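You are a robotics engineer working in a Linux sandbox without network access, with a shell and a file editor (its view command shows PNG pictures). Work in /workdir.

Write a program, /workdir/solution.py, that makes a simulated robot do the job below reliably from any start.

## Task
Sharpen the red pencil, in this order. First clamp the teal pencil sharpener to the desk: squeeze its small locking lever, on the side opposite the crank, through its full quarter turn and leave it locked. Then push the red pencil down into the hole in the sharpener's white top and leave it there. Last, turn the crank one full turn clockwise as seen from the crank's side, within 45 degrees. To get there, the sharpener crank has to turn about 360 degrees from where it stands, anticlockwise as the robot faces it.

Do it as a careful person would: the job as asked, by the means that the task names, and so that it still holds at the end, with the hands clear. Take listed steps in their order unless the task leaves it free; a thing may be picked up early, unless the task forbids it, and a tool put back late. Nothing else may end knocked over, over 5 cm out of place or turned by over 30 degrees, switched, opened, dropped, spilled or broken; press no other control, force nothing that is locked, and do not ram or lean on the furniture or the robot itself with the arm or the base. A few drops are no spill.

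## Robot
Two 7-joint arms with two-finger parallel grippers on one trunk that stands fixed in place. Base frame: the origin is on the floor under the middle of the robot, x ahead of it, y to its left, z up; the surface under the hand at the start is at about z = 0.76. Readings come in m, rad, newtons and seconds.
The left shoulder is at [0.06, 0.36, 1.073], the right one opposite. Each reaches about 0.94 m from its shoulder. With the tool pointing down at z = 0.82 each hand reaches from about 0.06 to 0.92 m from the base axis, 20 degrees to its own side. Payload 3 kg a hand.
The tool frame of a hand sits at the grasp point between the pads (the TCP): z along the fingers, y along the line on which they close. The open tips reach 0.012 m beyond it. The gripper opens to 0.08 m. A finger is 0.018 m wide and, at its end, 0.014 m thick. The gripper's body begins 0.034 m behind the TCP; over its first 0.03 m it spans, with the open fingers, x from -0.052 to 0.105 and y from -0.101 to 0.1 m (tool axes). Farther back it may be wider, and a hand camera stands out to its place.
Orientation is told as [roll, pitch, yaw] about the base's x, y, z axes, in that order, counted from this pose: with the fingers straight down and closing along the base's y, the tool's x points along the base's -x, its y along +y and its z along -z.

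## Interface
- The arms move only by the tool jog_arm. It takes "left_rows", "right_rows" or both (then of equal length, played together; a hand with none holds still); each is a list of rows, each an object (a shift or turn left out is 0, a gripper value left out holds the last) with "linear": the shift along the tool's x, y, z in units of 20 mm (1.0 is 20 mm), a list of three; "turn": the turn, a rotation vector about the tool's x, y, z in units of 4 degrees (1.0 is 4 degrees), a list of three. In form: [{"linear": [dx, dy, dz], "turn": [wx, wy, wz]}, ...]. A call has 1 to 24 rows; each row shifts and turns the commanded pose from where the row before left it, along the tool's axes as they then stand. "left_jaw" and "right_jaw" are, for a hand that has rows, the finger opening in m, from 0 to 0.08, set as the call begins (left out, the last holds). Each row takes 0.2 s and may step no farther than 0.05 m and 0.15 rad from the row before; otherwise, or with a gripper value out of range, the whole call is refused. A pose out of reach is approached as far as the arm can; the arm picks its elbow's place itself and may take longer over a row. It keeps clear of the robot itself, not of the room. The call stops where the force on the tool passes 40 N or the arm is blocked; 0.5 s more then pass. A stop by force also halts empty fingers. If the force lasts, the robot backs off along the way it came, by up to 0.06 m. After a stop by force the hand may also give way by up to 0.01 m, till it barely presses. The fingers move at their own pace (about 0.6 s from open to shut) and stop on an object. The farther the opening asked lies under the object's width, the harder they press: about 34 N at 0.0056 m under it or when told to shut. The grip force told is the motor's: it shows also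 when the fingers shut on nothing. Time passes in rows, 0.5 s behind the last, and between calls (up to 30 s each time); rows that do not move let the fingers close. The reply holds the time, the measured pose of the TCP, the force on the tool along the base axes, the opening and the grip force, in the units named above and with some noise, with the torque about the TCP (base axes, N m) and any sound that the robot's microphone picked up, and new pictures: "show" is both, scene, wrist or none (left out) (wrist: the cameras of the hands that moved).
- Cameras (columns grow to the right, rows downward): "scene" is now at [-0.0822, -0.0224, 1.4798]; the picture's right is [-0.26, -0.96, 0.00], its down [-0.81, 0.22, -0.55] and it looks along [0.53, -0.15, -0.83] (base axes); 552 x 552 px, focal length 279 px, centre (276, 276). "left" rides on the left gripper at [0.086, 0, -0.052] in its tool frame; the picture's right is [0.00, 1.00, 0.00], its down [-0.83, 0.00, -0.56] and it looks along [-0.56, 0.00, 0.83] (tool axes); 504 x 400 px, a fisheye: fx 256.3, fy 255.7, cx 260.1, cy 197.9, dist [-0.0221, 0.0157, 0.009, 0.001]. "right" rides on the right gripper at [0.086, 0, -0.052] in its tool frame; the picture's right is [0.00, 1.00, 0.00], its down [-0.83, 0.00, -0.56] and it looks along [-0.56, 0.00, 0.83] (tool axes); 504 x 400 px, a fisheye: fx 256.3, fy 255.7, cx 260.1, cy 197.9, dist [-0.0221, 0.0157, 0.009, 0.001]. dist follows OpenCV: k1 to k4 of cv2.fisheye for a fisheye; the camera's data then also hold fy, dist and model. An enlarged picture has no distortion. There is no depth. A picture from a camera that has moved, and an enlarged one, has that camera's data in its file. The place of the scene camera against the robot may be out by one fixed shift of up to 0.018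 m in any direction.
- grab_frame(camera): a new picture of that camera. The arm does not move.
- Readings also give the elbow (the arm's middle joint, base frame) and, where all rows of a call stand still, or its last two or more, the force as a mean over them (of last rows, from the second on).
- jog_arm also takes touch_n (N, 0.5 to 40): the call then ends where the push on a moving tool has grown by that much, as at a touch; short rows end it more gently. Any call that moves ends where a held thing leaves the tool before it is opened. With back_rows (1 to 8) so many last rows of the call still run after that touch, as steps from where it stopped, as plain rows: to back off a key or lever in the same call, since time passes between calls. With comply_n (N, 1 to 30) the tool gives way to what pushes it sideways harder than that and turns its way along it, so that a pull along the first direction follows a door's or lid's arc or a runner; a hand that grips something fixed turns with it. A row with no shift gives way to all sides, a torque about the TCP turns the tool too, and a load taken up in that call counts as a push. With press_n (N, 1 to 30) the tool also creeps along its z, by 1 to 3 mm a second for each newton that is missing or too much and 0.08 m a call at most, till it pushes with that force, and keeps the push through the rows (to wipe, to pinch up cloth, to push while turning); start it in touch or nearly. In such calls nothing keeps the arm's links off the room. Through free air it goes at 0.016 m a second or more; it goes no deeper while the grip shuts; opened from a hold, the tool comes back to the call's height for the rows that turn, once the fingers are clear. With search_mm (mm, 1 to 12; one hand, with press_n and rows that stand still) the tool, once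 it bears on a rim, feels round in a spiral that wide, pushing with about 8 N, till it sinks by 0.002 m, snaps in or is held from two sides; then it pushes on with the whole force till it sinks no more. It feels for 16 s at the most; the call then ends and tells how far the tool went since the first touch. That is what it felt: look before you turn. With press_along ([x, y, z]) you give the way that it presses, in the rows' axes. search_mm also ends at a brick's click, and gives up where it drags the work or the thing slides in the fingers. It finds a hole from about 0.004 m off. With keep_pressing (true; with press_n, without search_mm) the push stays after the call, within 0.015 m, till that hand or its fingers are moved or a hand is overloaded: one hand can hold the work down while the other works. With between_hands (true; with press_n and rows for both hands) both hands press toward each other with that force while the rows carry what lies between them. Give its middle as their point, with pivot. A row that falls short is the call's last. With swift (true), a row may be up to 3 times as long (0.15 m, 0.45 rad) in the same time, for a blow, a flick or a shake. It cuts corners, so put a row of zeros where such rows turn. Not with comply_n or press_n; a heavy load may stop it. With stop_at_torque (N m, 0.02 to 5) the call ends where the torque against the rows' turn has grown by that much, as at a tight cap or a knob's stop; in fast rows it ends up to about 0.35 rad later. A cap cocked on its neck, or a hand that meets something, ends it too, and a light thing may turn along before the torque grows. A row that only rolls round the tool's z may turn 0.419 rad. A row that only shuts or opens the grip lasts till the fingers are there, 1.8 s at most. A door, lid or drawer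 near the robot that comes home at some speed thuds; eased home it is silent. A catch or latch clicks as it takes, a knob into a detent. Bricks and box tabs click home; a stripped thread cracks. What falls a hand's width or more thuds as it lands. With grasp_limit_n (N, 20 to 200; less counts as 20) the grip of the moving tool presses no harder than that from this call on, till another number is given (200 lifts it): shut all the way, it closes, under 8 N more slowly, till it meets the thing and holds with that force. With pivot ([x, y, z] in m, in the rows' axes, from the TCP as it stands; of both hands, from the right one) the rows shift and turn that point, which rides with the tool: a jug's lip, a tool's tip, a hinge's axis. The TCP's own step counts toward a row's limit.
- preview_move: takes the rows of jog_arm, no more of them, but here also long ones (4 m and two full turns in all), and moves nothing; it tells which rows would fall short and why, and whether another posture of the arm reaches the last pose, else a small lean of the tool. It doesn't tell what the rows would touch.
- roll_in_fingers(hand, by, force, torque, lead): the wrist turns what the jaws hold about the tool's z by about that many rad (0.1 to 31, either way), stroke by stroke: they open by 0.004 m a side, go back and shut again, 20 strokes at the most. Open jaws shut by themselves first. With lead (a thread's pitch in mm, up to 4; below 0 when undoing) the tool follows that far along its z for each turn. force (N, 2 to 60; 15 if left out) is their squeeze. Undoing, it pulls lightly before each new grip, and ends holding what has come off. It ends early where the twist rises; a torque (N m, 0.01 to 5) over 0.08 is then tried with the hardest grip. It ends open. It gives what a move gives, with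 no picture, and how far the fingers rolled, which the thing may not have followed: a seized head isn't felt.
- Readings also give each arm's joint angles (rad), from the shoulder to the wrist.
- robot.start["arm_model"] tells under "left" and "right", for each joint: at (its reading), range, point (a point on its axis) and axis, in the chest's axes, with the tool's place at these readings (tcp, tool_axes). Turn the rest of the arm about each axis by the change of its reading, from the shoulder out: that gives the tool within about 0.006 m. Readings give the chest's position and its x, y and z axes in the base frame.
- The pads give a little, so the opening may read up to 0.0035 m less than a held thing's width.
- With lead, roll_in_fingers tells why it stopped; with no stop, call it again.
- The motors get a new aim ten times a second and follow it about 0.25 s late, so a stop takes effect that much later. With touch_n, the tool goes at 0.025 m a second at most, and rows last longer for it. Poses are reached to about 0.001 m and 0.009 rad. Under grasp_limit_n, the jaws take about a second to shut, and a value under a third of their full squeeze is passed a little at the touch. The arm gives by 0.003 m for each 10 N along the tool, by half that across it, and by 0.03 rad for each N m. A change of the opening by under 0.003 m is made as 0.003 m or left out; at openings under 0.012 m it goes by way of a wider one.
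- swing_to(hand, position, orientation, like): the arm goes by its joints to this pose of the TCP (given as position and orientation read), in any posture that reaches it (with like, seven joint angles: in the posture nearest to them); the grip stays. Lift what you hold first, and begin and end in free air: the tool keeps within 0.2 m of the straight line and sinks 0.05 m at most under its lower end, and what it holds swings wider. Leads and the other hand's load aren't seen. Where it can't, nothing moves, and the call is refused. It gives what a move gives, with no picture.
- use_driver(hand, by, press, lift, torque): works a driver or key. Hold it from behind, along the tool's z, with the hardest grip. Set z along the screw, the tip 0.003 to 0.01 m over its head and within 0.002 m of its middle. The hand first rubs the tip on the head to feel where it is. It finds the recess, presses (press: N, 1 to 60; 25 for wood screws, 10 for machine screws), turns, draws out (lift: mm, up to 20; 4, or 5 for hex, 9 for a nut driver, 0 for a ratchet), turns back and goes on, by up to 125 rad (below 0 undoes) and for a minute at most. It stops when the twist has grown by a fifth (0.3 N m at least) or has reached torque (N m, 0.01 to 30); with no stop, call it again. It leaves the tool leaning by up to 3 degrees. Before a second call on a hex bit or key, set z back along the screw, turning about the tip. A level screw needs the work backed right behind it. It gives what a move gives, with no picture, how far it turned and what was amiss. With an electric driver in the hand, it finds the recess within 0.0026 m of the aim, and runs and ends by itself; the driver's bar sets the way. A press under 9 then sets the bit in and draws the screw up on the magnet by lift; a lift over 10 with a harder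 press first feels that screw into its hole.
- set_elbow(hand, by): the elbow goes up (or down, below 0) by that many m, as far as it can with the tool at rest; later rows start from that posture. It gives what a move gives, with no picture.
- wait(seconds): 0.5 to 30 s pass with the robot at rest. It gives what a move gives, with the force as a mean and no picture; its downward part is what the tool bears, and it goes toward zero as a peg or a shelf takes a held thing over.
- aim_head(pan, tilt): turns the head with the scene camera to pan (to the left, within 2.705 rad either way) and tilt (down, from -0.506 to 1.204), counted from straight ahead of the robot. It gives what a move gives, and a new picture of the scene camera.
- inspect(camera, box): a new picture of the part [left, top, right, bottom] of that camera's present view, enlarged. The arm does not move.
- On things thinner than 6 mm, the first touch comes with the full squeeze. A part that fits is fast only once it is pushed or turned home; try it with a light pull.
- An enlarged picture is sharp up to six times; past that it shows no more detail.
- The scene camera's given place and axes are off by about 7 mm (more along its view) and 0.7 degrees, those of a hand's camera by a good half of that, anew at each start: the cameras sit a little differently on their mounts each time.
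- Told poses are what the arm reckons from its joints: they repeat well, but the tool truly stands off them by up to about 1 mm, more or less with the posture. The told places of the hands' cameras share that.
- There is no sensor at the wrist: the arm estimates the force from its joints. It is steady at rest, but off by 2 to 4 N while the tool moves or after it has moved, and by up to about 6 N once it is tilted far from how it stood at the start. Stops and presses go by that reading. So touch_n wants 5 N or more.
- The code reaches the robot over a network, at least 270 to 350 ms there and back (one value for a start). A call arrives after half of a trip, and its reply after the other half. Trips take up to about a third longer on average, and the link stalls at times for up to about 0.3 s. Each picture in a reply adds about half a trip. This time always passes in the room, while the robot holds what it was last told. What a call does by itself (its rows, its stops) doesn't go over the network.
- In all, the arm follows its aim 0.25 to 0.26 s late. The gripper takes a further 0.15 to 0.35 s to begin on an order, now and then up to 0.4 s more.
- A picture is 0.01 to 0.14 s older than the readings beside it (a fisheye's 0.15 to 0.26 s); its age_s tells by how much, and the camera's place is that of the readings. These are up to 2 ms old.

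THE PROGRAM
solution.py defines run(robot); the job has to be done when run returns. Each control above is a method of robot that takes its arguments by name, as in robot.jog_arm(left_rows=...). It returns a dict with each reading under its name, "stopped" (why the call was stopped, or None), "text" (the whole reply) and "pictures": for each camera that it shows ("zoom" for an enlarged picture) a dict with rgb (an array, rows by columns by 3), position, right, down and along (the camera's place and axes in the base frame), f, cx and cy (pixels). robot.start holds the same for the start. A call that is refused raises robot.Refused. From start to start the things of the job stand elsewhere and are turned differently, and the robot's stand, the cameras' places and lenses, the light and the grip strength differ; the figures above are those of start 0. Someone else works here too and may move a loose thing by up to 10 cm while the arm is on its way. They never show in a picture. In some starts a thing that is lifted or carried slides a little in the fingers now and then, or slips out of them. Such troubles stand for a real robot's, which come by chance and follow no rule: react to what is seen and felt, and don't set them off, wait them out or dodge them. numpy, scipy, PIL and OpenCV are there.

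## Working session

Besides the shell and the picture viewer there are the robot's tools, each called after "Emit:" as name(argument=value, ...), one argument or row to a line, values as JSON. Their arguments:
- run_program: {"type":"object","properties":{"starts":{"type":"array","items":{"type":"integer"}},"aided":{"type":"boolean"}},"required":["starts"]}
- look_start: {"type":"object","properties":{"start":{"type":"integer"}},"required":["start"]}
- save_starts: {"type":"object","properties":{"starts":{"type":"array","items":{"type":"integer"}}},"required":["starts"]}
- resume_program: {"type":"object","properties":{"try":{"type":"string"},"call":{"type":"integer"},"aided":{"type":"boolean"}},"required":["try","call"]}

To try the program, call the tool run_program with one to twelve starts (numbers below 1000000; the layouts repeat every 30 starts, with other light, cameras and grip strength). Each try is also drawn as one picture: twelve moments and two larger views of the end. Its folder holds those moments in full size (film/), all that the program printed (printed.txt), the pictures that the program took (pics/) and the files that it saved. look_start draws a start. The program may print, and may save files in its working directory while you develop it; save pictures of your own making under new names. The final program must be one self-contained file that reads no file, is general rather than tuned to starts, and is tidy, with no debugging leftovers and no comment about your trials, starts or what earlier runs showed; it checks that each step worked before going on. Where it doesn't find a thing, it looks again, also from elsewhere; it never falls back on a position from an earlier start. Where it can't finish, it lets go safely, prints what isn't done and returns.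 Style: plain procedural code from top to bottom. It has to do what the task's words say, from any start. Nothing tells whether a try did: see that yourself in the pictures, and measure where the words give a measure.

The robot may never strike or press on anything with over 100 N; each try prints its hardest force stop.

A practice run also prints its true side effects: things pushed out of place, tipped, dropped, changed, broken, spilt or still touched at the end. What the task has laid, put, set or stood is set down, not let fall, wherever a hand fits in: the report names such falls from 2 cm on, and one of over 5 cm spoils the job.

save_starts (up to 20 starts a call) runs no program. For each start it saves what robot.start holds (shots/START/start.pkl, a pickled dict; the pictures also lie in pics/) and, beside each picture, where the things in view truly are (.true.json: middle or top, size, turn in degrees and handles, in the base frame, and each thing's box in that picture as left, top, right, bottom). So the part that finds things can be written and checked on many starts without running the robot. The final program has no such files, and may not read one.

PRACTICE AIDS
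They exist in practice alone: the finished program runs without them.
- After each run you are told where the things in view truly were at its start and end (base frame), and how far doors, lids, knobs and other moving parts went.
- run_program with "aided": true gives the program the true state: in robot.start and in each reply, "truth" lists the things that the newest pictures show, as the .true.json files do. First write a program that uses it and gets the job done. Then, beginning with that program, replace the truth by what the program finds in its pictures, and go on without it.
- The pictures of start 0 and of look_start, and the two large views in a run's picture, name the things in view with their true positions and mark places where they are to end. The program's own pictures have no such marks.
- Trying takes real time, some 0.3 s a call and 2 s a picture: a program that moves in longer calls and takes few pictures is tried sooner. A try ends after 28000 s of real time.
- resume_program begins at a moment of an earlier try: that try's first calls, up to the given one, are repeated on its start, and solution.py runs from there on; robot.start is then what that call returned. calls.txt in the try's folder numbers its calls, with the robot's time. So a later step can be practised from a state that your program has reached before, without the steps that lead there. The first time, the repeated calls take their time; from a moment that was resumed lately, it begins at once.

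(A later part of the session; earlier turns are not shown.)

Emit:
run_program(
  starts=[1,2],
  aided=true,
)

```text
start 1: the program crashed; ended at 7 s after 4 calls; force stops 0; side effects: none; picture: runs/019_start1/film.png
truly, at the start (base frame, m): coloured pencil middle [0.415, -0.289, 0.763], turned -111.0 degrees; sharpener hole top [0.636, -0.126, 0.845], turned -79.0 degrees; sharpener crank middle [0.585, -0.136, 0.851], turned to 0.0 degrees (shut 0.0, open 360.0); pencil sharpener middle [0.636, -0.126, 0.82], turned -79.0 degrees; reading record card middle [0.56, -0.345, 0.76], turned -90.0 degrees; rubber stamp middle [0.67, -0.27, 0.799], turned -78.0 degrees; shavings tray middle [0.634, -0.115, 0.789], turned -79.0 degrees; coloured pencil middle [0.45, -0.451, 0.763], turned 90.0 degrees; dial middle [0.74, -0.16, 0.808], turned to 0.0 degrees (shut 0.0, open 355.0); notepad middle [0.56, -0.49, 0.764], turned -88.0 degrees
truly, at the end (base frame, m): coloured pencil middle [0.415, -0.289, 0.763], turned -111.0 degrees; sharpener hole top [0.636, -0.126, 0.845], turned -79.0 degrees; sharpener crank middle [0.585, -0.136, 0.851], turned to 0.0 degrees (shut 0.0, open 360.0); the mystery of the old mill cover middle [0.462, 0.468, 0.804], turned to -0.0 degrees (shut 0.0, open 178.0); coloured pencil middle [0.45, -0.451, 0.763], turned 90.0 degrees; coloured pencil middle [0.38, -0.501, 0.763], turned 90.0 degrees; paperback book middle [0.462, 0.468, 0.799], turned -49.0 degrees; hattie and the kite cover middle [0.46, 0.466, 0.794], turned to -0.0 degrees (shut 0.0, open 178.0); tied bunch of flowers middle [0.326, 0.658, 0.993], turned 0.0 degrees; paperback book middle [0.46, 0.466, 0.787], turned -49.0 degrees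; paperback book middle [0.46, 0.466, 0.778], turned -49.0 degrees; puzzle club cover middle [0.459, 0.465, 0.775], turned to -0.0 degrees (shut 0.0, open 178.0); paperback book middle [0.459, 0.465, 0.772], turned -48.0 degrees; the lilac summer cover middle [0.458, 0.464, 0.769], turned to -0.0 degrees (shut 0.0, open 178.0); paperback book middle [0.457, 0.464, 0.764], turned -49.0 degrees; notepad middle [0.56, -0.49, 0.764], turned -88.0 degrees
truly, parts that move: sharpener crank turns from 0 (shut) to 360 (open) degrees: 0 at the start, 0 to 0 on the way, 0 at the end; dial turns from 0 (shut) to 355 (open) degrees: 0 at the start, 0 to 0 on the way, 0 at the end; the mystery of the old mill cover turns from 0 (shut) to 178 (open) degrees: -0 at the start, -0 to -0 on the way, -0 at the end; hattie and the kite cover turns from 0 (shut) to 178 (open) degrees: -0 at the start, -0 to -0 on the way, -0 at the end; puzzle club cover turns from 0 (shut) to 178 (open) degrees: -0 at the start, -0 to -0 on the way, -0 at the end; the lilac summer cover turns from 0 (shut) to 178 (open) degrees: -0 at the start, -0 to -0 on the way, -0 at the end
Traceback (most recent call last):
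  File "solution.py", line 1288, in run
    survey(s)
    ~~~~~~^^^
  File "solution.py", line 1339, in survey
    s['room']=true_room(G-off); measure_sharpener(s); s['home']=s['sharpener']
                                ~~~~~~~~~~~~~~~~~^^^
  File "solution.py", line 1341, in measure_sharpener
    t=things(s,'pencil sharpener')[0]
      ~~~~~~~~~~~~~~~~~~~~~~~~~~~~^^^
IndexError: list index out of range

start 2: the program crashed; ended at 8 s after 4 calls; force stops 0; side effects: none; picture: runs/019_start2/film.png
truly, at the start (base frame, m): suction lever middle [0.631, 0.045, 0.803], turned to 0.0 degrees (shut 0.0, open 90.0); coloured pencil middle [0.328, -0.179, 0.763], turned 156.0 degrees; sharpener hole top [0.637, 0.089, 0.845], turned 173.0 degrees; sharpener crank middle [0.644, 0.141, 0.851], turned to 0.0 degrees (shut 0.0, open 360.0); pencil sharpener middle [0.637, 0.089, 0.82], turned 173.0 degrees; rubber stamp middle [0.67, -0.22, 0.799], turned -78.0 degrees; dial middle [0.74, -0.11, 0.808], turned to 0.0 degrees (shut 0.0, open 355.0); scribbled card middle [0.6, 0.31, 0.76], its own corners [[0.544, 0.359, 0.76], [0.583, 0.238, 0.76], [0.656, 0.261, 0.76], [0.617, 0.382, 0.76]], 100% lying open; reading timer middle [0.74, -0.11, 0.777], turned -90.0 degrees; reading record card middle [0.56, -0.295, 0.76], turned -90.0 degrees
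truly, at the end (base frame, m): suction lever middle [0.631, 0.045, 0.803], turned to 0.0 degrees (shut 0.0, open 90.0); coloured pencil middle [0.328, -0.179, 0.763], turned 156.0 degrees; sharpener hole top [0.637, 0.089, 0.845], turned 173.0 degrees; sharpener crank middle [0.644, 0.141, 0.851], turned to 0.0 degrees (shut 0.0, open 360.0); coloured pencil middle [0.38, -0.451, 0.763], turned 90.0 degrees; coloured pencil middle [0.45, -0.401, 0.763], turned 90.0 degrees; the mystery of the old mill cover middle [0.462, 0.518, 0.804], turned to -0.0 degrees (shut 0.0, open 178.0); paperback book middle [0.462, 0.518, 0.799], turned -49.0 degrees; hattie and the kite cover middle [0.46, 0.516, 0.794], turned to -0.0 degrees (shut 0.0, open 178.0); notepad middle [0.56, -0.44, 0.764], turned -88.0 degrees; paperback book middle [0.46, 0.516, 0.787], turned -49.0 degrees; paperback book middle [0.46, 0.516, 0.778], turned -49.0 degrees; puzzle club cover middle [0.459, 0.515, 0.775], turned to -0.0 degrees (shut 0.0, open 178.0); felt board eraser middle [0.555, -0.56, 0.776], turned 8.0 degrees; paperback book middle [0.459, 0.515, 0.772], turned -48.0 degrees; the lilac summer cover middle [0.458, 0.514, 0.769], turned to -0.0 degrees (shut 0.0, open 178.0)
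truly, parts that move: suction lever turns from 0 (shut) to 90 (open) degrees: 0 at the start, 0 to 0 on the way, 0 at the end; sharpener crank turns from 0 (shut) to 360 (open) degrees: 0 at the start, 0 to 0 on the way, 0 at the end; dial turns from 0 (shut) to 355 (open) degrees: 0 at the start, 0 to 0 on the way, 0 at the end; the mystery of the old mill cover turns from 0 (shut) to 178 (open) degrees: -0 at the start, -0 to -0 on the way, -0 at the end; hattie and the kite cover turns from 0 (shut) to 178 (open) degrees: -0 at the start, -0 to -0 on the way, -0 at the end; puzzle club cover turns from 0 (shut) to 178 (open) degrees: -0 at the start, -0 to -0 on the way, -0 at the end; the lilac summer cover turns from 0 (shut) to 178 (open) degrees: -0 at the start, -0 to -0 on the way, -0 at the end
Traceback (most recent call last):
  File "solution.py", line 1288, in run
    survey(s)
    ~~~~~~^^^
  File "solution.py", line 1339, in survey
    s['room']=true_room(G-off); measure_sharpener(s); s['home']=s['sharpener']
                                ~~~~~~~~~~~~~~~~~^^^
  File "solution.py", line 1341, in measure_sharpener
    t=things(s,'pencil sharpener')[0]
      ~~~~~~~~~~~~~~~~~~~~~~~~~~~~^^^
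IndexError: list index out of range
```

```bash
cd /workdir && wc -l src/* && cat build.sh && cat src/00_head.py src/10_geo.py src/30_move.py
```

```text
   83 src/00_head.py
   82 src/10_geo.py
  269 src/20_plan.py
  108 src/30_move.py
   69 src/40_see.py
  152 src/42_sharp.py
   45 src/44_map.py
   89 src/46_pencil.py
  157 src/50_look.py
  245 src/60_job.py
   29 src/80_dbg.py
   29 src/90_aided.py
   29 src/91_collect.py
   18 src/92_clamp.py
 1404 total
#!/bin/bash
# build.sh aided | dev | final
cd /workdir/src
case $1 in
 aided) cat 00_head.py 10_geo.py 20_plan.py 30_move.py 60_job.py 80_dbg.py 90_aided.py > ../solution.py;;
 dev) cat 00_head.py 10_geo.py 20_plan.py 30_move.py 4*.py 5*.py 60_job.py 80_dbg.py $2 > ../solution.py;;
 final) cat 00_head.py 10_geo.py 20_plan.py 30_move.py 4*.py 5*.py 60_job.py | grep -v '#DBG' > ../solution.py;;
esac
python -m py_compile ../solution.py && wc -l ../solution.py
"""Clamp the pencil sharpener, put the red pencil in and turn the crank once.

The sharpener's frame has its origin under the middle of its foot, x toward the
crank and z up. Poses are 4 x 4 matrices in the base frame unless said otherwise.
"""
import contextlib
import functools
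import itertools

import cv2
import numpy as np
from scipy import ndimage, spatial
from scipy.optimize import least_squares
from scipy.spatial.transform import Rotation

SIDE = {"left": 1.0, "right": -1.0}
OTHER = {"left": "right", "right": "left"}
X, Y, Z = np.eye(3)
DEG = np.pi / 180
FINGERS_DOWN = np.diag([-1.0, 1.0, -1.0, 1.0])
DESK_Z = 0.76
CAMERA_AT = np.array([0.086, 0.0, -0.052])
CAMERA_AXES = np.array([[0.0, 1.0, 0.0], [-0.8264, 0.0, -0.5631], [-0.5631, 0.0, 0.8264]])
CAMERA_DIP = 55.7
WRIST_AT = np.array([0.0, 0.0, -0.2])
FINGER_END = np.array([0.0, 0.0, 0.012])
PAD_GIVE = 0.0001
BALL = 0.05
WAY = 10
PARK = {"left": (0.38, 0.31, 1.12), "right": (0.38, -0.42, 1.12)}
STATIONS = {"left": [((0.36, 0.22, 1.25), 55), ((0.54, 0.3, 1.2), 0), ((0.54, 0.06, 1.2), 0)],
            "right": [((0.36, -0.3, 1.25), -55), ((0.54, -0.36, 1.2), 0), ((0.54, -0.12, 1.2), 0)]}
DETOURS = np.array([(0, 0, 0.07), (0, 0.13, 0.03), (-0.08, 0.16, 0.02), (-0.1, 0, 0.05)])
TOO_RISKY = 8
CREEP, SLOW, MEDIUM, FAST = (0.004, 0.06), (0.008, 0.06), (0.02, 0.1), (0.04, 0.14)
MAP_CORNER, MAP_CELL, MAP_SHAPE = np.array([0.15, -0.7, 0.75]), 0.008, (110, 175, 72)

HOLE_MOUTH = np.array([0.0, 0.0, 0.12])
SHARPENER_MIDDLE = np.array([0.0, 0.0, 0.06])
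HOLE_DEPTH = 0.035
LEVER_HUB = np.array([-0.049, 0.0, 0.022])
LEVER_ARM = 0.032
LOCKED = 80 * DEG
CRANK_HUB = np.array([0.061, 0.0, 0.068])
CRANK_ARM = 0.036
STROKE = 30 * DEG
PENCIL_LENGTH = 0.148
RED_LENGTH = 0.132
PENCIL_RADIUS = 0.004
PENCIL_DEPTH = 0.009
HOVER = 0.03

# Solids are given as middle, half sizes and the axis that they are round about (None for a box).
FOOT = ((0, 0, 0.003), (0.052, 0.052, 0.003), 2)
BODY = ((0, 0, 0.045), (0.0305, 0.0335, 0.039), None)
CAP = ((0, 0, 0.0975), (0.031, 0.031, 0.0135), 2)
CROWN = ((0, 0, 0.115), (0.023, 0.023, 0.005), 2)
KNOB = ((0, -0.043, 0.032), (0.006, 0.009, 0.006), 1)
TAB = ((-0.049, 0, 0.054), (0.008, 0.003, 0.008), None)
SHAFT = ((0.038, 0, 0.068), (0.007, 0.007, 0.007), 0)
WEB = ((0.043, 0, 0.086), (0.0015, 0.005, 0.023), None)
HANDLE = ((0.0612, 0, 0.104), (0.0168, 0.0073, 0.0073), 0)
CRANK_SWEEP = ((0.06, 0, 0.068), (0.018, 0.044, 0.044), 0)
STANDING_PENCIL = ((0, 0, 0.18), (0.01, 0.01, 0.06), 2)
STEM = ((-0.042, 0, 0.036), (0.0015, 0.004, 0.016), None)
TRAY = ((0, -0.0335, 0.0325), (0.026, 0.001, 0.0165), None)
TEAL, WHITE, BLACK, STEEL = (1, 0, 0), (0, 1, 0), (0, 0, 1), (0, 0, 0)
PAINTED = [(FOOT, BLACK), (BODY, TEAL), (CAP, WHITE), (CROWN, WHITE), (TRAY, WHITE), (KNOB, WHITE), (SHAFT, STEEL)]
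HOUSING = [FOOT, BODY, CAP, CROWN, KNOB, SHAFT]
HAND = [
    ((0, 0, -0.071), (0.019, 0.102, 0.037), None),
    ((-0.041, 0, -0.064), (0.011, 0.018, 0.019), None),
    ((0.092, 0, -0.068), (0.018, 0.013, 0.018), None),
    ((0.05, 0, -0.081), (0.03, 0.005, 0.012), None),
    ((0, 0, -0.135), (0.046, 0.046, 0.03), 2),
    ((0, 0, -0.127), (0.02, 0.1, 0.02), None),
]


class Upset(Exception):
    """Something did not go as planned, so the step has to be begun again."""


# ---------------------------------------------------------------- geometry

def unit(v):
    return v / np.linalg.norm(v, axis=-1, keepdims=True)


def shift(by):
    by = np.asarray(by, float)
    out = np.tile(np.eye(4), by.shape[:-1] + (1, 1))
    out[..., :3, 3] = by
    return out


def turn(rotvec, about=(0, 0, 0)):
    rotvec = np.asarray(rotvec, float)
    out = shift(np.zeros_like(rotvec))
    out[..., :3, :3] = Rotation.from_rotvec(rotvec.reshape(-1, 3)).as_matrix().reshape(rotvec.shape + (3,))
    return shift(about) @ out @ shift(-np.asarray(about, float))


def rotvec_of(pose):
    return Rotation.from_matrix(pose[..., :3, :3].reshape(-1, 3, 3)).as_rotvec().reshape(pose.shape[:-2] + (3,))


def place(pose, points):
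    return np.asarray(points, float) @ np.swapaxes(pose[..., :3, :3], -1, -2) + (
        pose[..., None, :3, 3] if np.ndim(points) > 1 else pose[..., :3, 3])


def moved_to(pose, position):
    return shift(position - pose[..., :3, 3]) @ pose


def between(start, end, part):
    """The pose that lies the given part of the way from start to end."""
    swing = turn(rotvec_of(np.linalg.inv(start) @ end) * part)
    return shift((end[..., :3, 3] - start[..., :3, 3]) * part) @ start @ swing


def apart(first, second):
    """How far two poses put a point 0.06 m out from their origin apart, at the most."""
    return np.linalg.norm((first - second)[:3, 3]) + 0.06 * np.linalg.norm(rotvec_of(np.linalg.inv(first) @ second))


def level(pose):
    """The pose set upright on the desk."""
    return shift([*pose[:2, 3], DESK_Z]) @ turn(np.arctan2(pose[1, 0], pose[0, 0]) * Z)


def fingers(opening):
    return [solid for side in (-1, 1) for solid in (
        ((0, side * (opening / 2 + 0.007), 0.002), (0.009, 0.007, 0.010), None),
        ((0, side * (opening / 2 + 0.016), -0.022), (0.011, 0.010, 0.012), None))]


def skin(solids, spacing):
    """Points spread over the surfaces of the solids."""
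    points = []
    for middle, half, axis in solids:
        grid = np.stack(np.meshgrid(*[np.linspace(-1, 1, 2 + int(2 * h / spacing)) for h in half]), -1).reshape(-1, 3)
        grid = grid[np.abs(grid).max(axis=1) == 1]
        if axis is not None:
            across = np.arange(3) != axis
            grid[:, across] /= np.maximum(np.linalg.norm(grid[:, across], axis=1, keepdims=True), 1)
        points.append(grid * half + middle)
    return np.concatenate(points)


def distance_to(solids, points):
    """The signed distance from each point to the nearest of the solids."""
    nearest = np.inf
    for middle, half, axis in solids:
        off = [np.abs(points[..., k] - middle[k]) for k in range(3)]
        if axis is None:
            out = [off[k] - half[k] for k in range(3)]
        else:
            out = [off[axis] - half[axis], np.hypot(off[axis - 1], off[axis - 2]) - half[axis - 1]]
        outside = np.sqrt(sum(np.maximum(d, 0) ** 2 for d in out))
        nearest = np.minimum(nearest, outside + np.minimum(np.maximum.reduce(out), 0))
    return nearest


# ---------------------------------------------------------------- moving

def call(s, control, **arguments):
    try:
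        reply = getattr(s["robot"], control)(**arguments)
    except s["robot"].Refused as refusal:
        raise Upset(f"{control} was refused: {refusal}") from refusal
    sounds(s, reply)  #DBG
    s["now"] = {**s["now"], **reply}
    return reply


def tool_pose(s, hand):
    pose = shift(s["now"][hand + "_position"])
    pose[:3, :3] = Rotation.from_euler("xyz", s["now"][hand + "_orientation"]).as_matrix()
    return pose @ FINGERS_DOWN


def grip_width(s, hand):
    return s["now"][hand + "_grip_width"]


def jog(s, hand, path, pace=SLOW, jaw=None, **options):
    """Plays the path, whose first pose stands for the hand's present aim. False if the arm was stopped."""
    rows = []
    for start, end in zip(path[:-1], path[1:]):
        step = np.linalg.inv(start) @ end
        count = 1 + int(max(np.linalg.norm(step[:3, 3]) / pace[0], np.linalg.norm(rotvec_of(step)) / pace[1]))
        for k in range(count):
            row = np.linalg.inv(between(start, end, k / count)) @ between(start, end, (k + 1) / count)
            rows.append({"linear": (row[:3, 3] / 0.02).tolist(), "turn": (rotvec_of(row) / (4 * DEG)).tolist()})
    if jaw is not None:
        options[hand + "_jaw"] = jaw
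    for first in range(0, len(rows), 24):
        if call(s, "jog_arm", **{hand + "_rows": rows[first:first + 24]}, **options)["stopped"]:
            dbg(s, "stopped", hand, s["now"]["stopped"], s["now"][hand + "_contact_force"])  #DBG
            return False
    return True


def go(s, hand, poses, pace=SLOW, jaw=None, **options):
    """Takes the hand through these poses in free air."""
    if not jog(s, hand, [tool_pose(s, hand), *poses], pace, jaw, **options):
        raise Upset(f"the {hand} arm was stopped on its way: {s['now']['stopped']}")


def stand(s, hand, rows, jaw=None, **options):
    """Rows without motion, to work the fingers or to press."""
    return jog(s, hand, [np.eye(4)] * (rows + 1), jaw=jaw, **options)


def press_down(s, hand, force, rows, **options):
    return stand(s, hand, rows, press_n=force, press_along=(-tool_pose(s, hand)[2, :3]).tolist(), **options)


def holds(s, hand, width):
    """Whether the fingers are pressing on something of about this width."""
    return s["now"][hand + "_grasp_force"] > 5 and abs(grip_width(s, hand) + 0.002 - width) < 0.002 + 0.1 * width


def park(s, hand):
    """Takes the hand from free air to its resting place by the safest of a few ways, and puts the elbow back up."""
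    tool, rest = tool_pose(s, hand), shift(PARK[hand]) @ FINGERS_DOWN
    paths = np.array([travel(hand, tool, rest, 10)] + [
        [shift(offset / 2) @ tool, shift(offset) @ tool, *travel(hand, shift(offset) @ tool, rest, 8)]
        for offset in DETOURS * (1, SIDE[hand], 1)])
    costs = rate(s, hand, paths, fingers(grip_width(s, hand)))[0] + 0.05 * np.arange(len(paths))
    dbg(s, "park", hand, costs)  #DBG
    go(s, hand, paths[costs.argmin()], FAST)
    if abs(joints_of(s, hand)[2]) > 0.35:
        like = follow(s, hand, np.array([[rest] * 3]))[0][0, -1]
        dbg(s, "swing", hand, joints_of(s, hand), like)  #DBG
        with contextlib.suppress(Upset):
            call(s, "swing_to", hand=hand, position=list(PARK[hand]), orientation=[0, 0, 0], like=like.tolist())


def arrive(s, hand, costs, routes, jaw=None):
    """Goes along the best route's way and on to the first pose of its work. Gives the poses of that work."""
    if costs[0] > TOO_RISKY:
        raise Upset(f"the {hand} arm has too little room")
    s["last"] = hand
    go(s, hand, routes[0, :WAY - 2], FAST, jaw)
    go(s, hand, routes[0, WAY - 2:WAY + 1], MEDIUM)
    dbg(s, "arrived", hand, joints_of(s, hand), (tool_pose(s, hand) - routes[0, WAY])[:3, 3] * 1000)  #DBG
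    return routes[0, WAY:]


def withdraw(s):
    """Lets go, draws the fingers back along their length and brings both hands to rest, the last to come first."""
    for hand in (s["last"], OTHER[s["last"]]):
        if np.linalg.norm(tool_pose(s, hand)[:3, 3] - PARK[hand]) > 0.02:
            if s["now"][hand + "_grasp_force"] > 5 and grip_width(s, hand) > 0.003:
                stand(s, hand, 5, jaw=min(grip_width(s, hand) + 0.024, 0.08))
            jog(s, hand, [np.eye(4), shift(-0.06 * Z)])
            park(s, hand)


def attempt(s, step, *arguments):
    """Runs a step and brings the hands to rest, however it ends. Gives what the step gives, None after a setback."""
    try:
        result = step(s, *arguments)
    except Upset as problem:
        print("Setback:", problem)
        result = None
    withdraw(s)
    return result
```

```bash
cd /workdir && cat src/60_job.py src/80_dbg.py src/92_clamp.py
```

```text
# ---------------------------------------------------------------- clamping the sharpener

def roomy_place(s):
    """Where the sharpener should stand for both hands to have room: as it is, or a few centimetres off."""
    def cost_at(pose):
        there = supposing(s, sharpener=pose)
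        crowded = lack(room_gap(s, place(pose, skin(s["solids"], 0.02))).min(), 0.04, 0.02)
        return lever_choice(there)[0] + crank_choice(there)[0] + crowded

    options = [(cost_at(s["sharpener"]) - 1.5, s["sharpener"])]
    if options[0][0] > 1.5:
        for way, spin in itertools.product((135, 180, 225), (-22, 0, 22)):
            there = shift(0.038 * place(turn(way * DEG * Z), X)) @ s["home"] @ turn(spin * DEG * Z)
            options.append((cost_at(there), there))
    dbg(s, "places", np.array([option[0] for option in options]))  #DBG
    return min(options, key=lambda option: option[0])[1]


def take_cap(s, hand, costs, routes):
    """Grips the sharpener by its cap, looking at it on the way. Gives the tool's pose."""
    work = arrive(s, hand, costs, routes, 0.08)
    for pose in work[1:]:
        check_sharpener(s, hand)
        go(s, hand, [pose], touch_n=10)
    stand(s, hand, 6, jaw=0, grasp_limit_n=200)
    dbg(s, "cap", grip_width(s, hand), s["now"][hand + "_grasp_force"])  #DBG
    if not holds(s, hand, 2 * CAP[1][0]):
        raise Upset("the fingers missed the sharpener's cap")
    return work[-1]


def move_sharpener(s, goal):
    """Lifts the sharpener just clear of the desk and stands it at the goal."""
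    works = hold_works()
    options = []
    for hand in SIDE:
        at_goal = rate(supposing(s, sharpener=goal), hand, goal @ works, fingers(0.08))[0]
        options.append((hand, *best_routes(s, hand, s["sharpener"] @ works, at_goal, fingers(0.08))[:2]))
    hand, costs, routes = min(options, key=lambda option: option[1][0])
    dbg(s, "move", hand, costs[0], describe(s, routes[0, -1]))  #DBG
    grip = take_cap(s, hand, costs, routes)
    carried = np.linalg.inv(grip) @ s["sharpener"]
    there, lift = goal @ np.linalg.inv(carried), shift(0.004 * Z)
    jog(s, hand, [grip, lift @ grip, lift @ there, there], CREEP)
    s["sharpener"] = level(tool_pose(s, hand) @ carried)
    dbg(s, "moved", s["now"][hand + "_contact_force"], truths(s))  #DBG


def press_lever_home(s, hand, end, unloaded):
    """Presses on in small steps from the end of the lever's arc. True if the lever's stop is felt at that height."""
    for _ in range(16):
        force = s["now"][hand + "_contact_force"][2] - unloaded
        short = tool_pose(s, hand)[2, 3] - end[2, 3] + PAD_GIVE * force
        dbg(s, "press", force, short * 1000)  #DBG
        if force > (16 if short < 0.001 else 28) or short < -0.007 or not jog(s, hand, [end, shift(-0.0012 * Z) @ end]):
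            break
    return force > 16 and -0.007 < short < 0.0025


def push_lever(s):
    """One hand presses the sharpener onto the desk while the other pushes the lever over. True if it felt home."""
    _, pusher, costs, routes = lever_choice(s)
    dbg(s, "lever", _, pusher, costs[0], describe(s, routes[0, -1]))  #DBG
    take_cap(s, OTHER[pusher], costs, routes)
    press_down(s, OTHER[pusher], 12, 8, keep_pressing=True)
    costs, routes, _ = lever_routes(s, pusher)
    dbg(s, "push", costs[0], why(s), describe(s, routes[0, -1]), _[0, WAY])  #DBG
    work = arrive(s, pusher, costs, routes, 0)
    go(s, pusher, work[1:2], touch_n=10)
    unloaded = s["now"][pusher + "_contact_force"][2]
    if not jog(s, pusher, work[1:], CREEP):
        raise Upset("the lever's push was stopped")
    dbg(s, "pushed", unloaded, s["now"][pusher + "_contact_force"], (tool_pose(s, pusher) - work[-1])[:3, 3] * 1000, truths(s))  #DBG
    home = press_lever_home(s, pusher, work[-1], unloaded)
    dbg(s, "pressed", home, s["now"][pusher + "_contact_force"], (tool_pose(s, pusher) - work[-1])[:3, 3] * 1000, truths(s))  #DBG
    s["lever"] = 90 * DEG
    go(s, pusher, [shift(0.02 * Z) @ tool_pose(s, pusher)])
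    return home


def clamp(s):
    """Locks the lever. It counts as locked on two signs, by feel or by sight, after it has been pushed."""
    goal, signs = None, 0
    measure_sharpener(s)
    for _ in range(8):
        if s["lever"] > 25 * DEG:
            goal = s["sharpener"]
        elif goal is None or apart(goal, s["sharpener"]) > 0.012:
            goal = roomy_place(s)
        felt = attempt(s, push_lever) if apart(goal, s["sharpener"]) <= 0.012 else attempt(s, move_sharpener, goal)
        measure_sharpener(s)
        if felt is not None:
            signs += int(felt) + int(s["lever"] > LOCKED)
        if signs >= 2:
            return
    raise Upset("the lever would not go over")


# ---------------------------------------------------------------- the pencil

def pick_pencil(s, pencil):
    """Picks the pencil up. Gives the hand and the pencil's pose in its frame."""
    options = []
    for (held, drawback), hand in itertools.product(pencil_grips(), SIDE):
        if all(option[0] > drawback for option in options):
            costs, routes, _ = pencil_routes(s, hand, pencil, held)
            dbg(s, "pick", hand, held[0, 3], costs[0], why(s), "|", insert_routes(s, hand, held)[0][0], why(s))  #DBG
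            onward = min(insert_routes(s, hand, held)[0][0], 4)
            options.append((drawback + costs[0] + onward, hand, held, costs, routes))
    _, hand, held, costs, routes = min(options, key=lambda option: option[0])
    arrive(s, hand, costs, routes, 0.03)
    grip = pencil_under(s, hand, pencil) @ np.linalg.inv(held)
    go(s, hand, [shift(0.035 * Z) @ grip], MEDIUM)
    grip = pencil_under(s, hand, pencil) @ np.linalg.inv(held)
    jog(s, hand, [tool_pose(s, hand), grip], touch_n=8)
    dbg(s, "down", (tool_pose(s, hand) - grip)[:3, 3] * 1000)  #DBG
    stand(s, hand, 6, jaw=0, grasp_limit_n=200)
    if not holds(s, hand, 2 * PENCIL_RADIUS):
        raise Upset("the fingers missed the pencil")
    go(s, hand, [shift(0.03 * Z) @ grip])
    dbg(s, "picked", grip_width(s, hand))  #DBG
    go(s, hand, [shift(0.13 * Z) @ grip], MEDIUM)
    return hand, held


def push_pencil_in(s, hand, held):
    """Brings the held pencil over the hole and pushes it home. Gives None, or else how it is now held."""
    mouth = place(s["sharpener"], HOLE_MOUTH)
    for _ in range(3):
        costs, routes, _ = insert_routes(s, hand, held)
        dbg(s, "insert", costs[0], why(s), describe(s, routes[0, -1]))  #DBG
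        if costs[0] > 4:
            break
        arrive(s, hand, costs, routes)
        for _ in range(4):
            held = see_held_pencil(s, hand, held)
            pencil = tool_pose(s, hand) @ held
            point, tilt = place(pencil, PENCIL_LENGTH / 2 * X), np.cross(pencil[:3, 0], -Z)
            aim = shift(mouth + 0.01 * Z - point) @ turn(tilt, point) @ tool_pose(s, hand)
            if np.linalg.norm(tilt) > 0.2:
                break
            go(s, hand, [aim])
            if np.linalg.norm(point - mouth - 0.01 * Z) < 0.003:
                jog(s, hand, [tool_pose(s, hand), shift(-(HOLE_DEPTH + 0.02) * Z) @ aim], CREEP, touch_n=10)
                depth = aim[2, 3] - tool_pose(s, hand)[2, 3] - 0.01
                dbg(s, "in", depth, s["now"][hand + "_contact_force"], truths(s, "p"))  #DBG
                if depth > 0.025:
                    press_down(s, hand, 12, 6)
                    dbg(s, "in", aim[2, 3] - tool_pose(s, hand)[2, 3] - 0.01, s["now"][hand + "_contact_force"], truths(s, "p"))  #DBG
                    return None
                go(s, hand, [shift(0.02 * Z) @ aim])
    return held


def lay_pencil_down(s, hand, held, pencil):
    """Lowers the held pencil onto the desk, by touch."""
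    costs, routes, _ = pencil_routes(s, hand, pencil, held)
    work = arrive(s, hand, costs, routes)
    jog(s, hand, [tool_pose(s, hand), shift(-0.003 * Z) @ work[-1]], touch_n=8)


def fetch_pencil(s):
    pencil = find_pencil(s)
    s.setdefault("pencil place", pencil)
    hand, held = pick_pencil(s, pencil)
    try:
        held = push_pencil_in(s, hand, held)
    finally:
        if held is not None and holds(s, hand, 2 * PENCIL_RADIUS):
            go(s, hand, [shift(0.04 * Z) @ tool_pose(s, hand)])
            lay_pencil_down(s, hand, held, s["pencil place"])
    s["solids"] = s["solids"] + [STANDING_PENCIL]


def insert_pencil(s):
    bare = s["solids"]
    for _ in range(15):
        attempt(s, fetch_pencil)
        s["solids"] = bare + [STANDING_PENCIL]
        if pencil_stands(s):
            return
        s["solids"] = bare
    raise Upset("the pencil would not go in")


# ---------------------------------------------------------------- the crank

def work_crank(s, goal):
    """Turns the crank on to the goal, stroke by stroke, taking a new hold of the handle for each."""
    _, hand, camera_outside = crank_choice(s)
    count = int(np.ceil(abs(goal - s["crank"]) / STROKE - 0.2))
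    sweep = (goal - s["crank"]) / count
    costs, routes, _ = handle_routes(s, hand, sweep, camera_outside)
    dbg(s, "crank", hand, camera_outside, costs[0], why(s))  #DBG
    go(s, hand, arrive(s, hand, costs, routes, 0.03)[1:2], touch_n=10)
    for _ in range(count):
        cost, stroke = next_stroke(s, hand, sweep, camera_outside)
        if cost > TOO_RISKY:
            raise Upset(f"the {hand} arm has too little room at the crank")
        go(s, hand, stroke[:1], MEDIUM)
        stand(s, hand, 6, jaw=0, grasp_limit_n=20)
        dbg_list.append(grip_width(s, hand))  #DBG
        if not (holds(s, hand, 2 * HANDLE[1][1]) and jog(s, hand, stroke, CREEP) and holds(s, hand, 2 * HANDLE[1][1])):
            raise Upset("the fingers lost the crank's handle")
        dbg(s, "stroke", describe(s, stroke[0]), cost, why(s), dbg_list.pop(), grip_width(s, hand), s["now"][hand + "_contact_force"], truths(s))  #DBG
        stand(s, hand, 3, jaw=0.03)
        s["crank"] += sweep
    go(s, hand, [clear_of_handle(s) @ tool_pose(s, hand)])


def turn_crank(s):
    goal = s["crank"] + 2 * np.pi
    s["solids"] = HOUSING + [STANDING_PENCIL]
    for _ in range(5):
        attempt(s, work_crank, goal)
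        measure_sharpener(s)
        if abs(goal - s["crank"]) < 20 * DEG:
            return
    raise Upset(f"the crank is {(goal - s['crank']) / DEG:.0f} degrees short of its turn")


def run(robot):
    s = {"robot": robot, "now": dict(robot.start), "arms": robot.start["arm_model"], "last": "left",
         "chest": shift(robot.start["chest position"]), "lenses": dict(robot.start["pictures"]),
         "offsets": {camera: np.zeros(3) for camera in ("scene", *SIDE)}, "room": np.ones(MAP_SHAPE, np.float32),
         "sharpener": shift(-Z), "solids": HOUSING + [WEB, HANDLE, TAB], "lever": 0.0, "crank": 0.0, "doubted": shift(-Z)}
    s["chest"][:3, :3] = np.transpose(robot.start["chest axes"])
    s["tag"] = "map"  #DBG
    steps = [("clamping the sharpener", clamp), ("putting the pencil in", insert_pencil), ("turning the crank", turn_crank)]
    try:
        for hand in SIDE:
            go(s, hand, [shift(PARK[hand]) @ FINGERS_DOWN], FAST)
        s["lenses"].update(call(s, "aim_head", pan=0, tilt=0.9)["pictures"])
        survey(s)
        while steps:
            steps[0][1](s)
            steps.pop(0)
        if s["lever"] > LOCKED and pencil_stands(s):
            print("Done: the sharpener is clamped, the pencil is in and the crank has made its turn.")
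        else:
            print("Not done: the lever or the pencil has not stayed in place.")
    except Upset as problem:
        print(f"Not done: {', '.join(name for name, _ in steps)} ({problem}).")
        with contextlib.suppress(Upset):
            withdraw(s)
np.set_printoptions(precision=2,suppress=True,linewidth=200)
def dbg(s,*a):
    print(f"{s['now']['time_s']:.0f}",*[f'{x:.4g}' if isinstance(x,float) else x for x in a])
def why(s):
    return ' '.join(f'{n}{c:.1f}' for n,c in zip('miss lim elb shp shpB desk deskB arm room roomB'.split(),s['costs'][:,0]) if c>0.15)
def describe(s,T):
    z=(np.linalg.inv(s['sharpener'])@T)[:3,2]; return f'z{z} yaw{np.degrees(np.arctan2(-T[0,1],T[1,1])):.0f}'
def things(s,name,fresh=True):
    if 'truth' not in s['robot'].start: return []
    if fresh: s['truth']=s['robot'].grab_frame(camera='scene')['truth']
    if fresh is None: s['truth']=s['robot'].start['truth']
    t=s['truth']; t=t['things'] if isinstance(t,dict) else t
    return [x for x in t if x['name']==name]
def red(s,fresh=True):
    return [t for t in things(s,'coloured pencil',fresh) if not(t['yaw']==90 and t['centre'][1]<-0.33 and t['tilt']==0)]
def truths(s,what=''):
    if what: return [(t['centre'],t['yaw'],t['tilt']) for t in red(s)]
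    return [t['now'] for k,n in enumerate(('suction lever','sharpener crank')) for t in things(s,n,k==0)]+[(t['centre'],t['yaw'],t['tilt']) for t in things(s,'pencil sharpener',False)]
def keep(s,picture):
    import pickle
    s['n']=s.get('n',0)+1
    pickle.dump(dict(picture,tag=s.get('tag'),truth=s['now'].get('truth'),time=s['now']['time_s']),open(f"p{s['n']:03d}.pkl",'wb'))
dbg_list=[]
def sounds(s,reply):
    for l in reply['text'].split('\n'):
        if any(w in l.lower() for w in('sound','click','thud','heard')): print('   ',reply['time_s'],l)
    if 'left_position' in reply:
        with open('trace.txt','a') as f:
            print(reply['time_s'],*[f"| {np.array(reply[h+'_position'])*1000} {np.degrees(reply[h+'_orientation']).round(1)} F{reply[h+'_contact_force']} T{reply[h+'_ft_torque']} w{reply[h+'_grip_width']} J{reply[h+'_joint angles']}" for h in SIDE],'|',reply['stopped'],file=f)
def seg(P,a,b):
    a=np.array(a);b=np.array(b);t=np.clip((P-a)@(b-a)/((b-a)@(b-a)),0,1);return np.linalg.norm(P-a-t[...,None]*(b-a),axis=-1)
def true_room(P):
    def cyl(x,y,r,top): return distance_to([((x,y,0.76),(r,r,top-0.76),2)],P)
    return np.minimum.reduce([cyl(.74,-.16,.032,.823),cyl(.67,-.27,.03,.838),cyl(.86,-.18,.06,.792),cyl(.9,.12,.085,.785),seg(P,(.9,.12,.78),(.912,.163,1.03))-.012,seg(P,(.912,.163,1.03),(.83,-.05,1.19))-.01,
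        seg(P,(.826,-.055,1.19),(.82,-.08,1.13))-.035, distance_to([((.82,-.095,1.10),(.072,.072,.025),2)],P),cyl(.462,.468,.12,.806),cyl(.7,-.6,.09,.87),cyl(.93,-.28,.05,.95),0.96-P[...,0]])
def survey(s):
    c=things(s,'scribbled card',None)
    off=np.array(c[0]['centre'])-[0.6,0.26,0.76] if c else np.array(things(s,'rubber stamp',False)[0]['centre'])-[0.67,-0.27,0.799]
    G=np.stack(np.meshgrid(*[np.arange(n) for n in MAP_SHAPE],indexing='ij'),-1).astype(np.float32)*MAP_CELL+MAP_CORNER+MAP_CELL/2
    s['room']=true_room(G-off); measure_sharpener(s); s['home']=s['sharpener']
def measure_sharpener(s):
    t=things(s,'pencil sharpener')[0]
    s['sharpener']=shift([*t['centre'][:2],0.76])@turn((t['yaw']-90)*DEG*Z)
    for t in things(s,'suction lever',False): s['lever']=t['now']*DEG
    dbg(s,'true',truths(s))
def check_sharpener(s,hand): pass
def insert_pencil(s): raise Upset('end')
```

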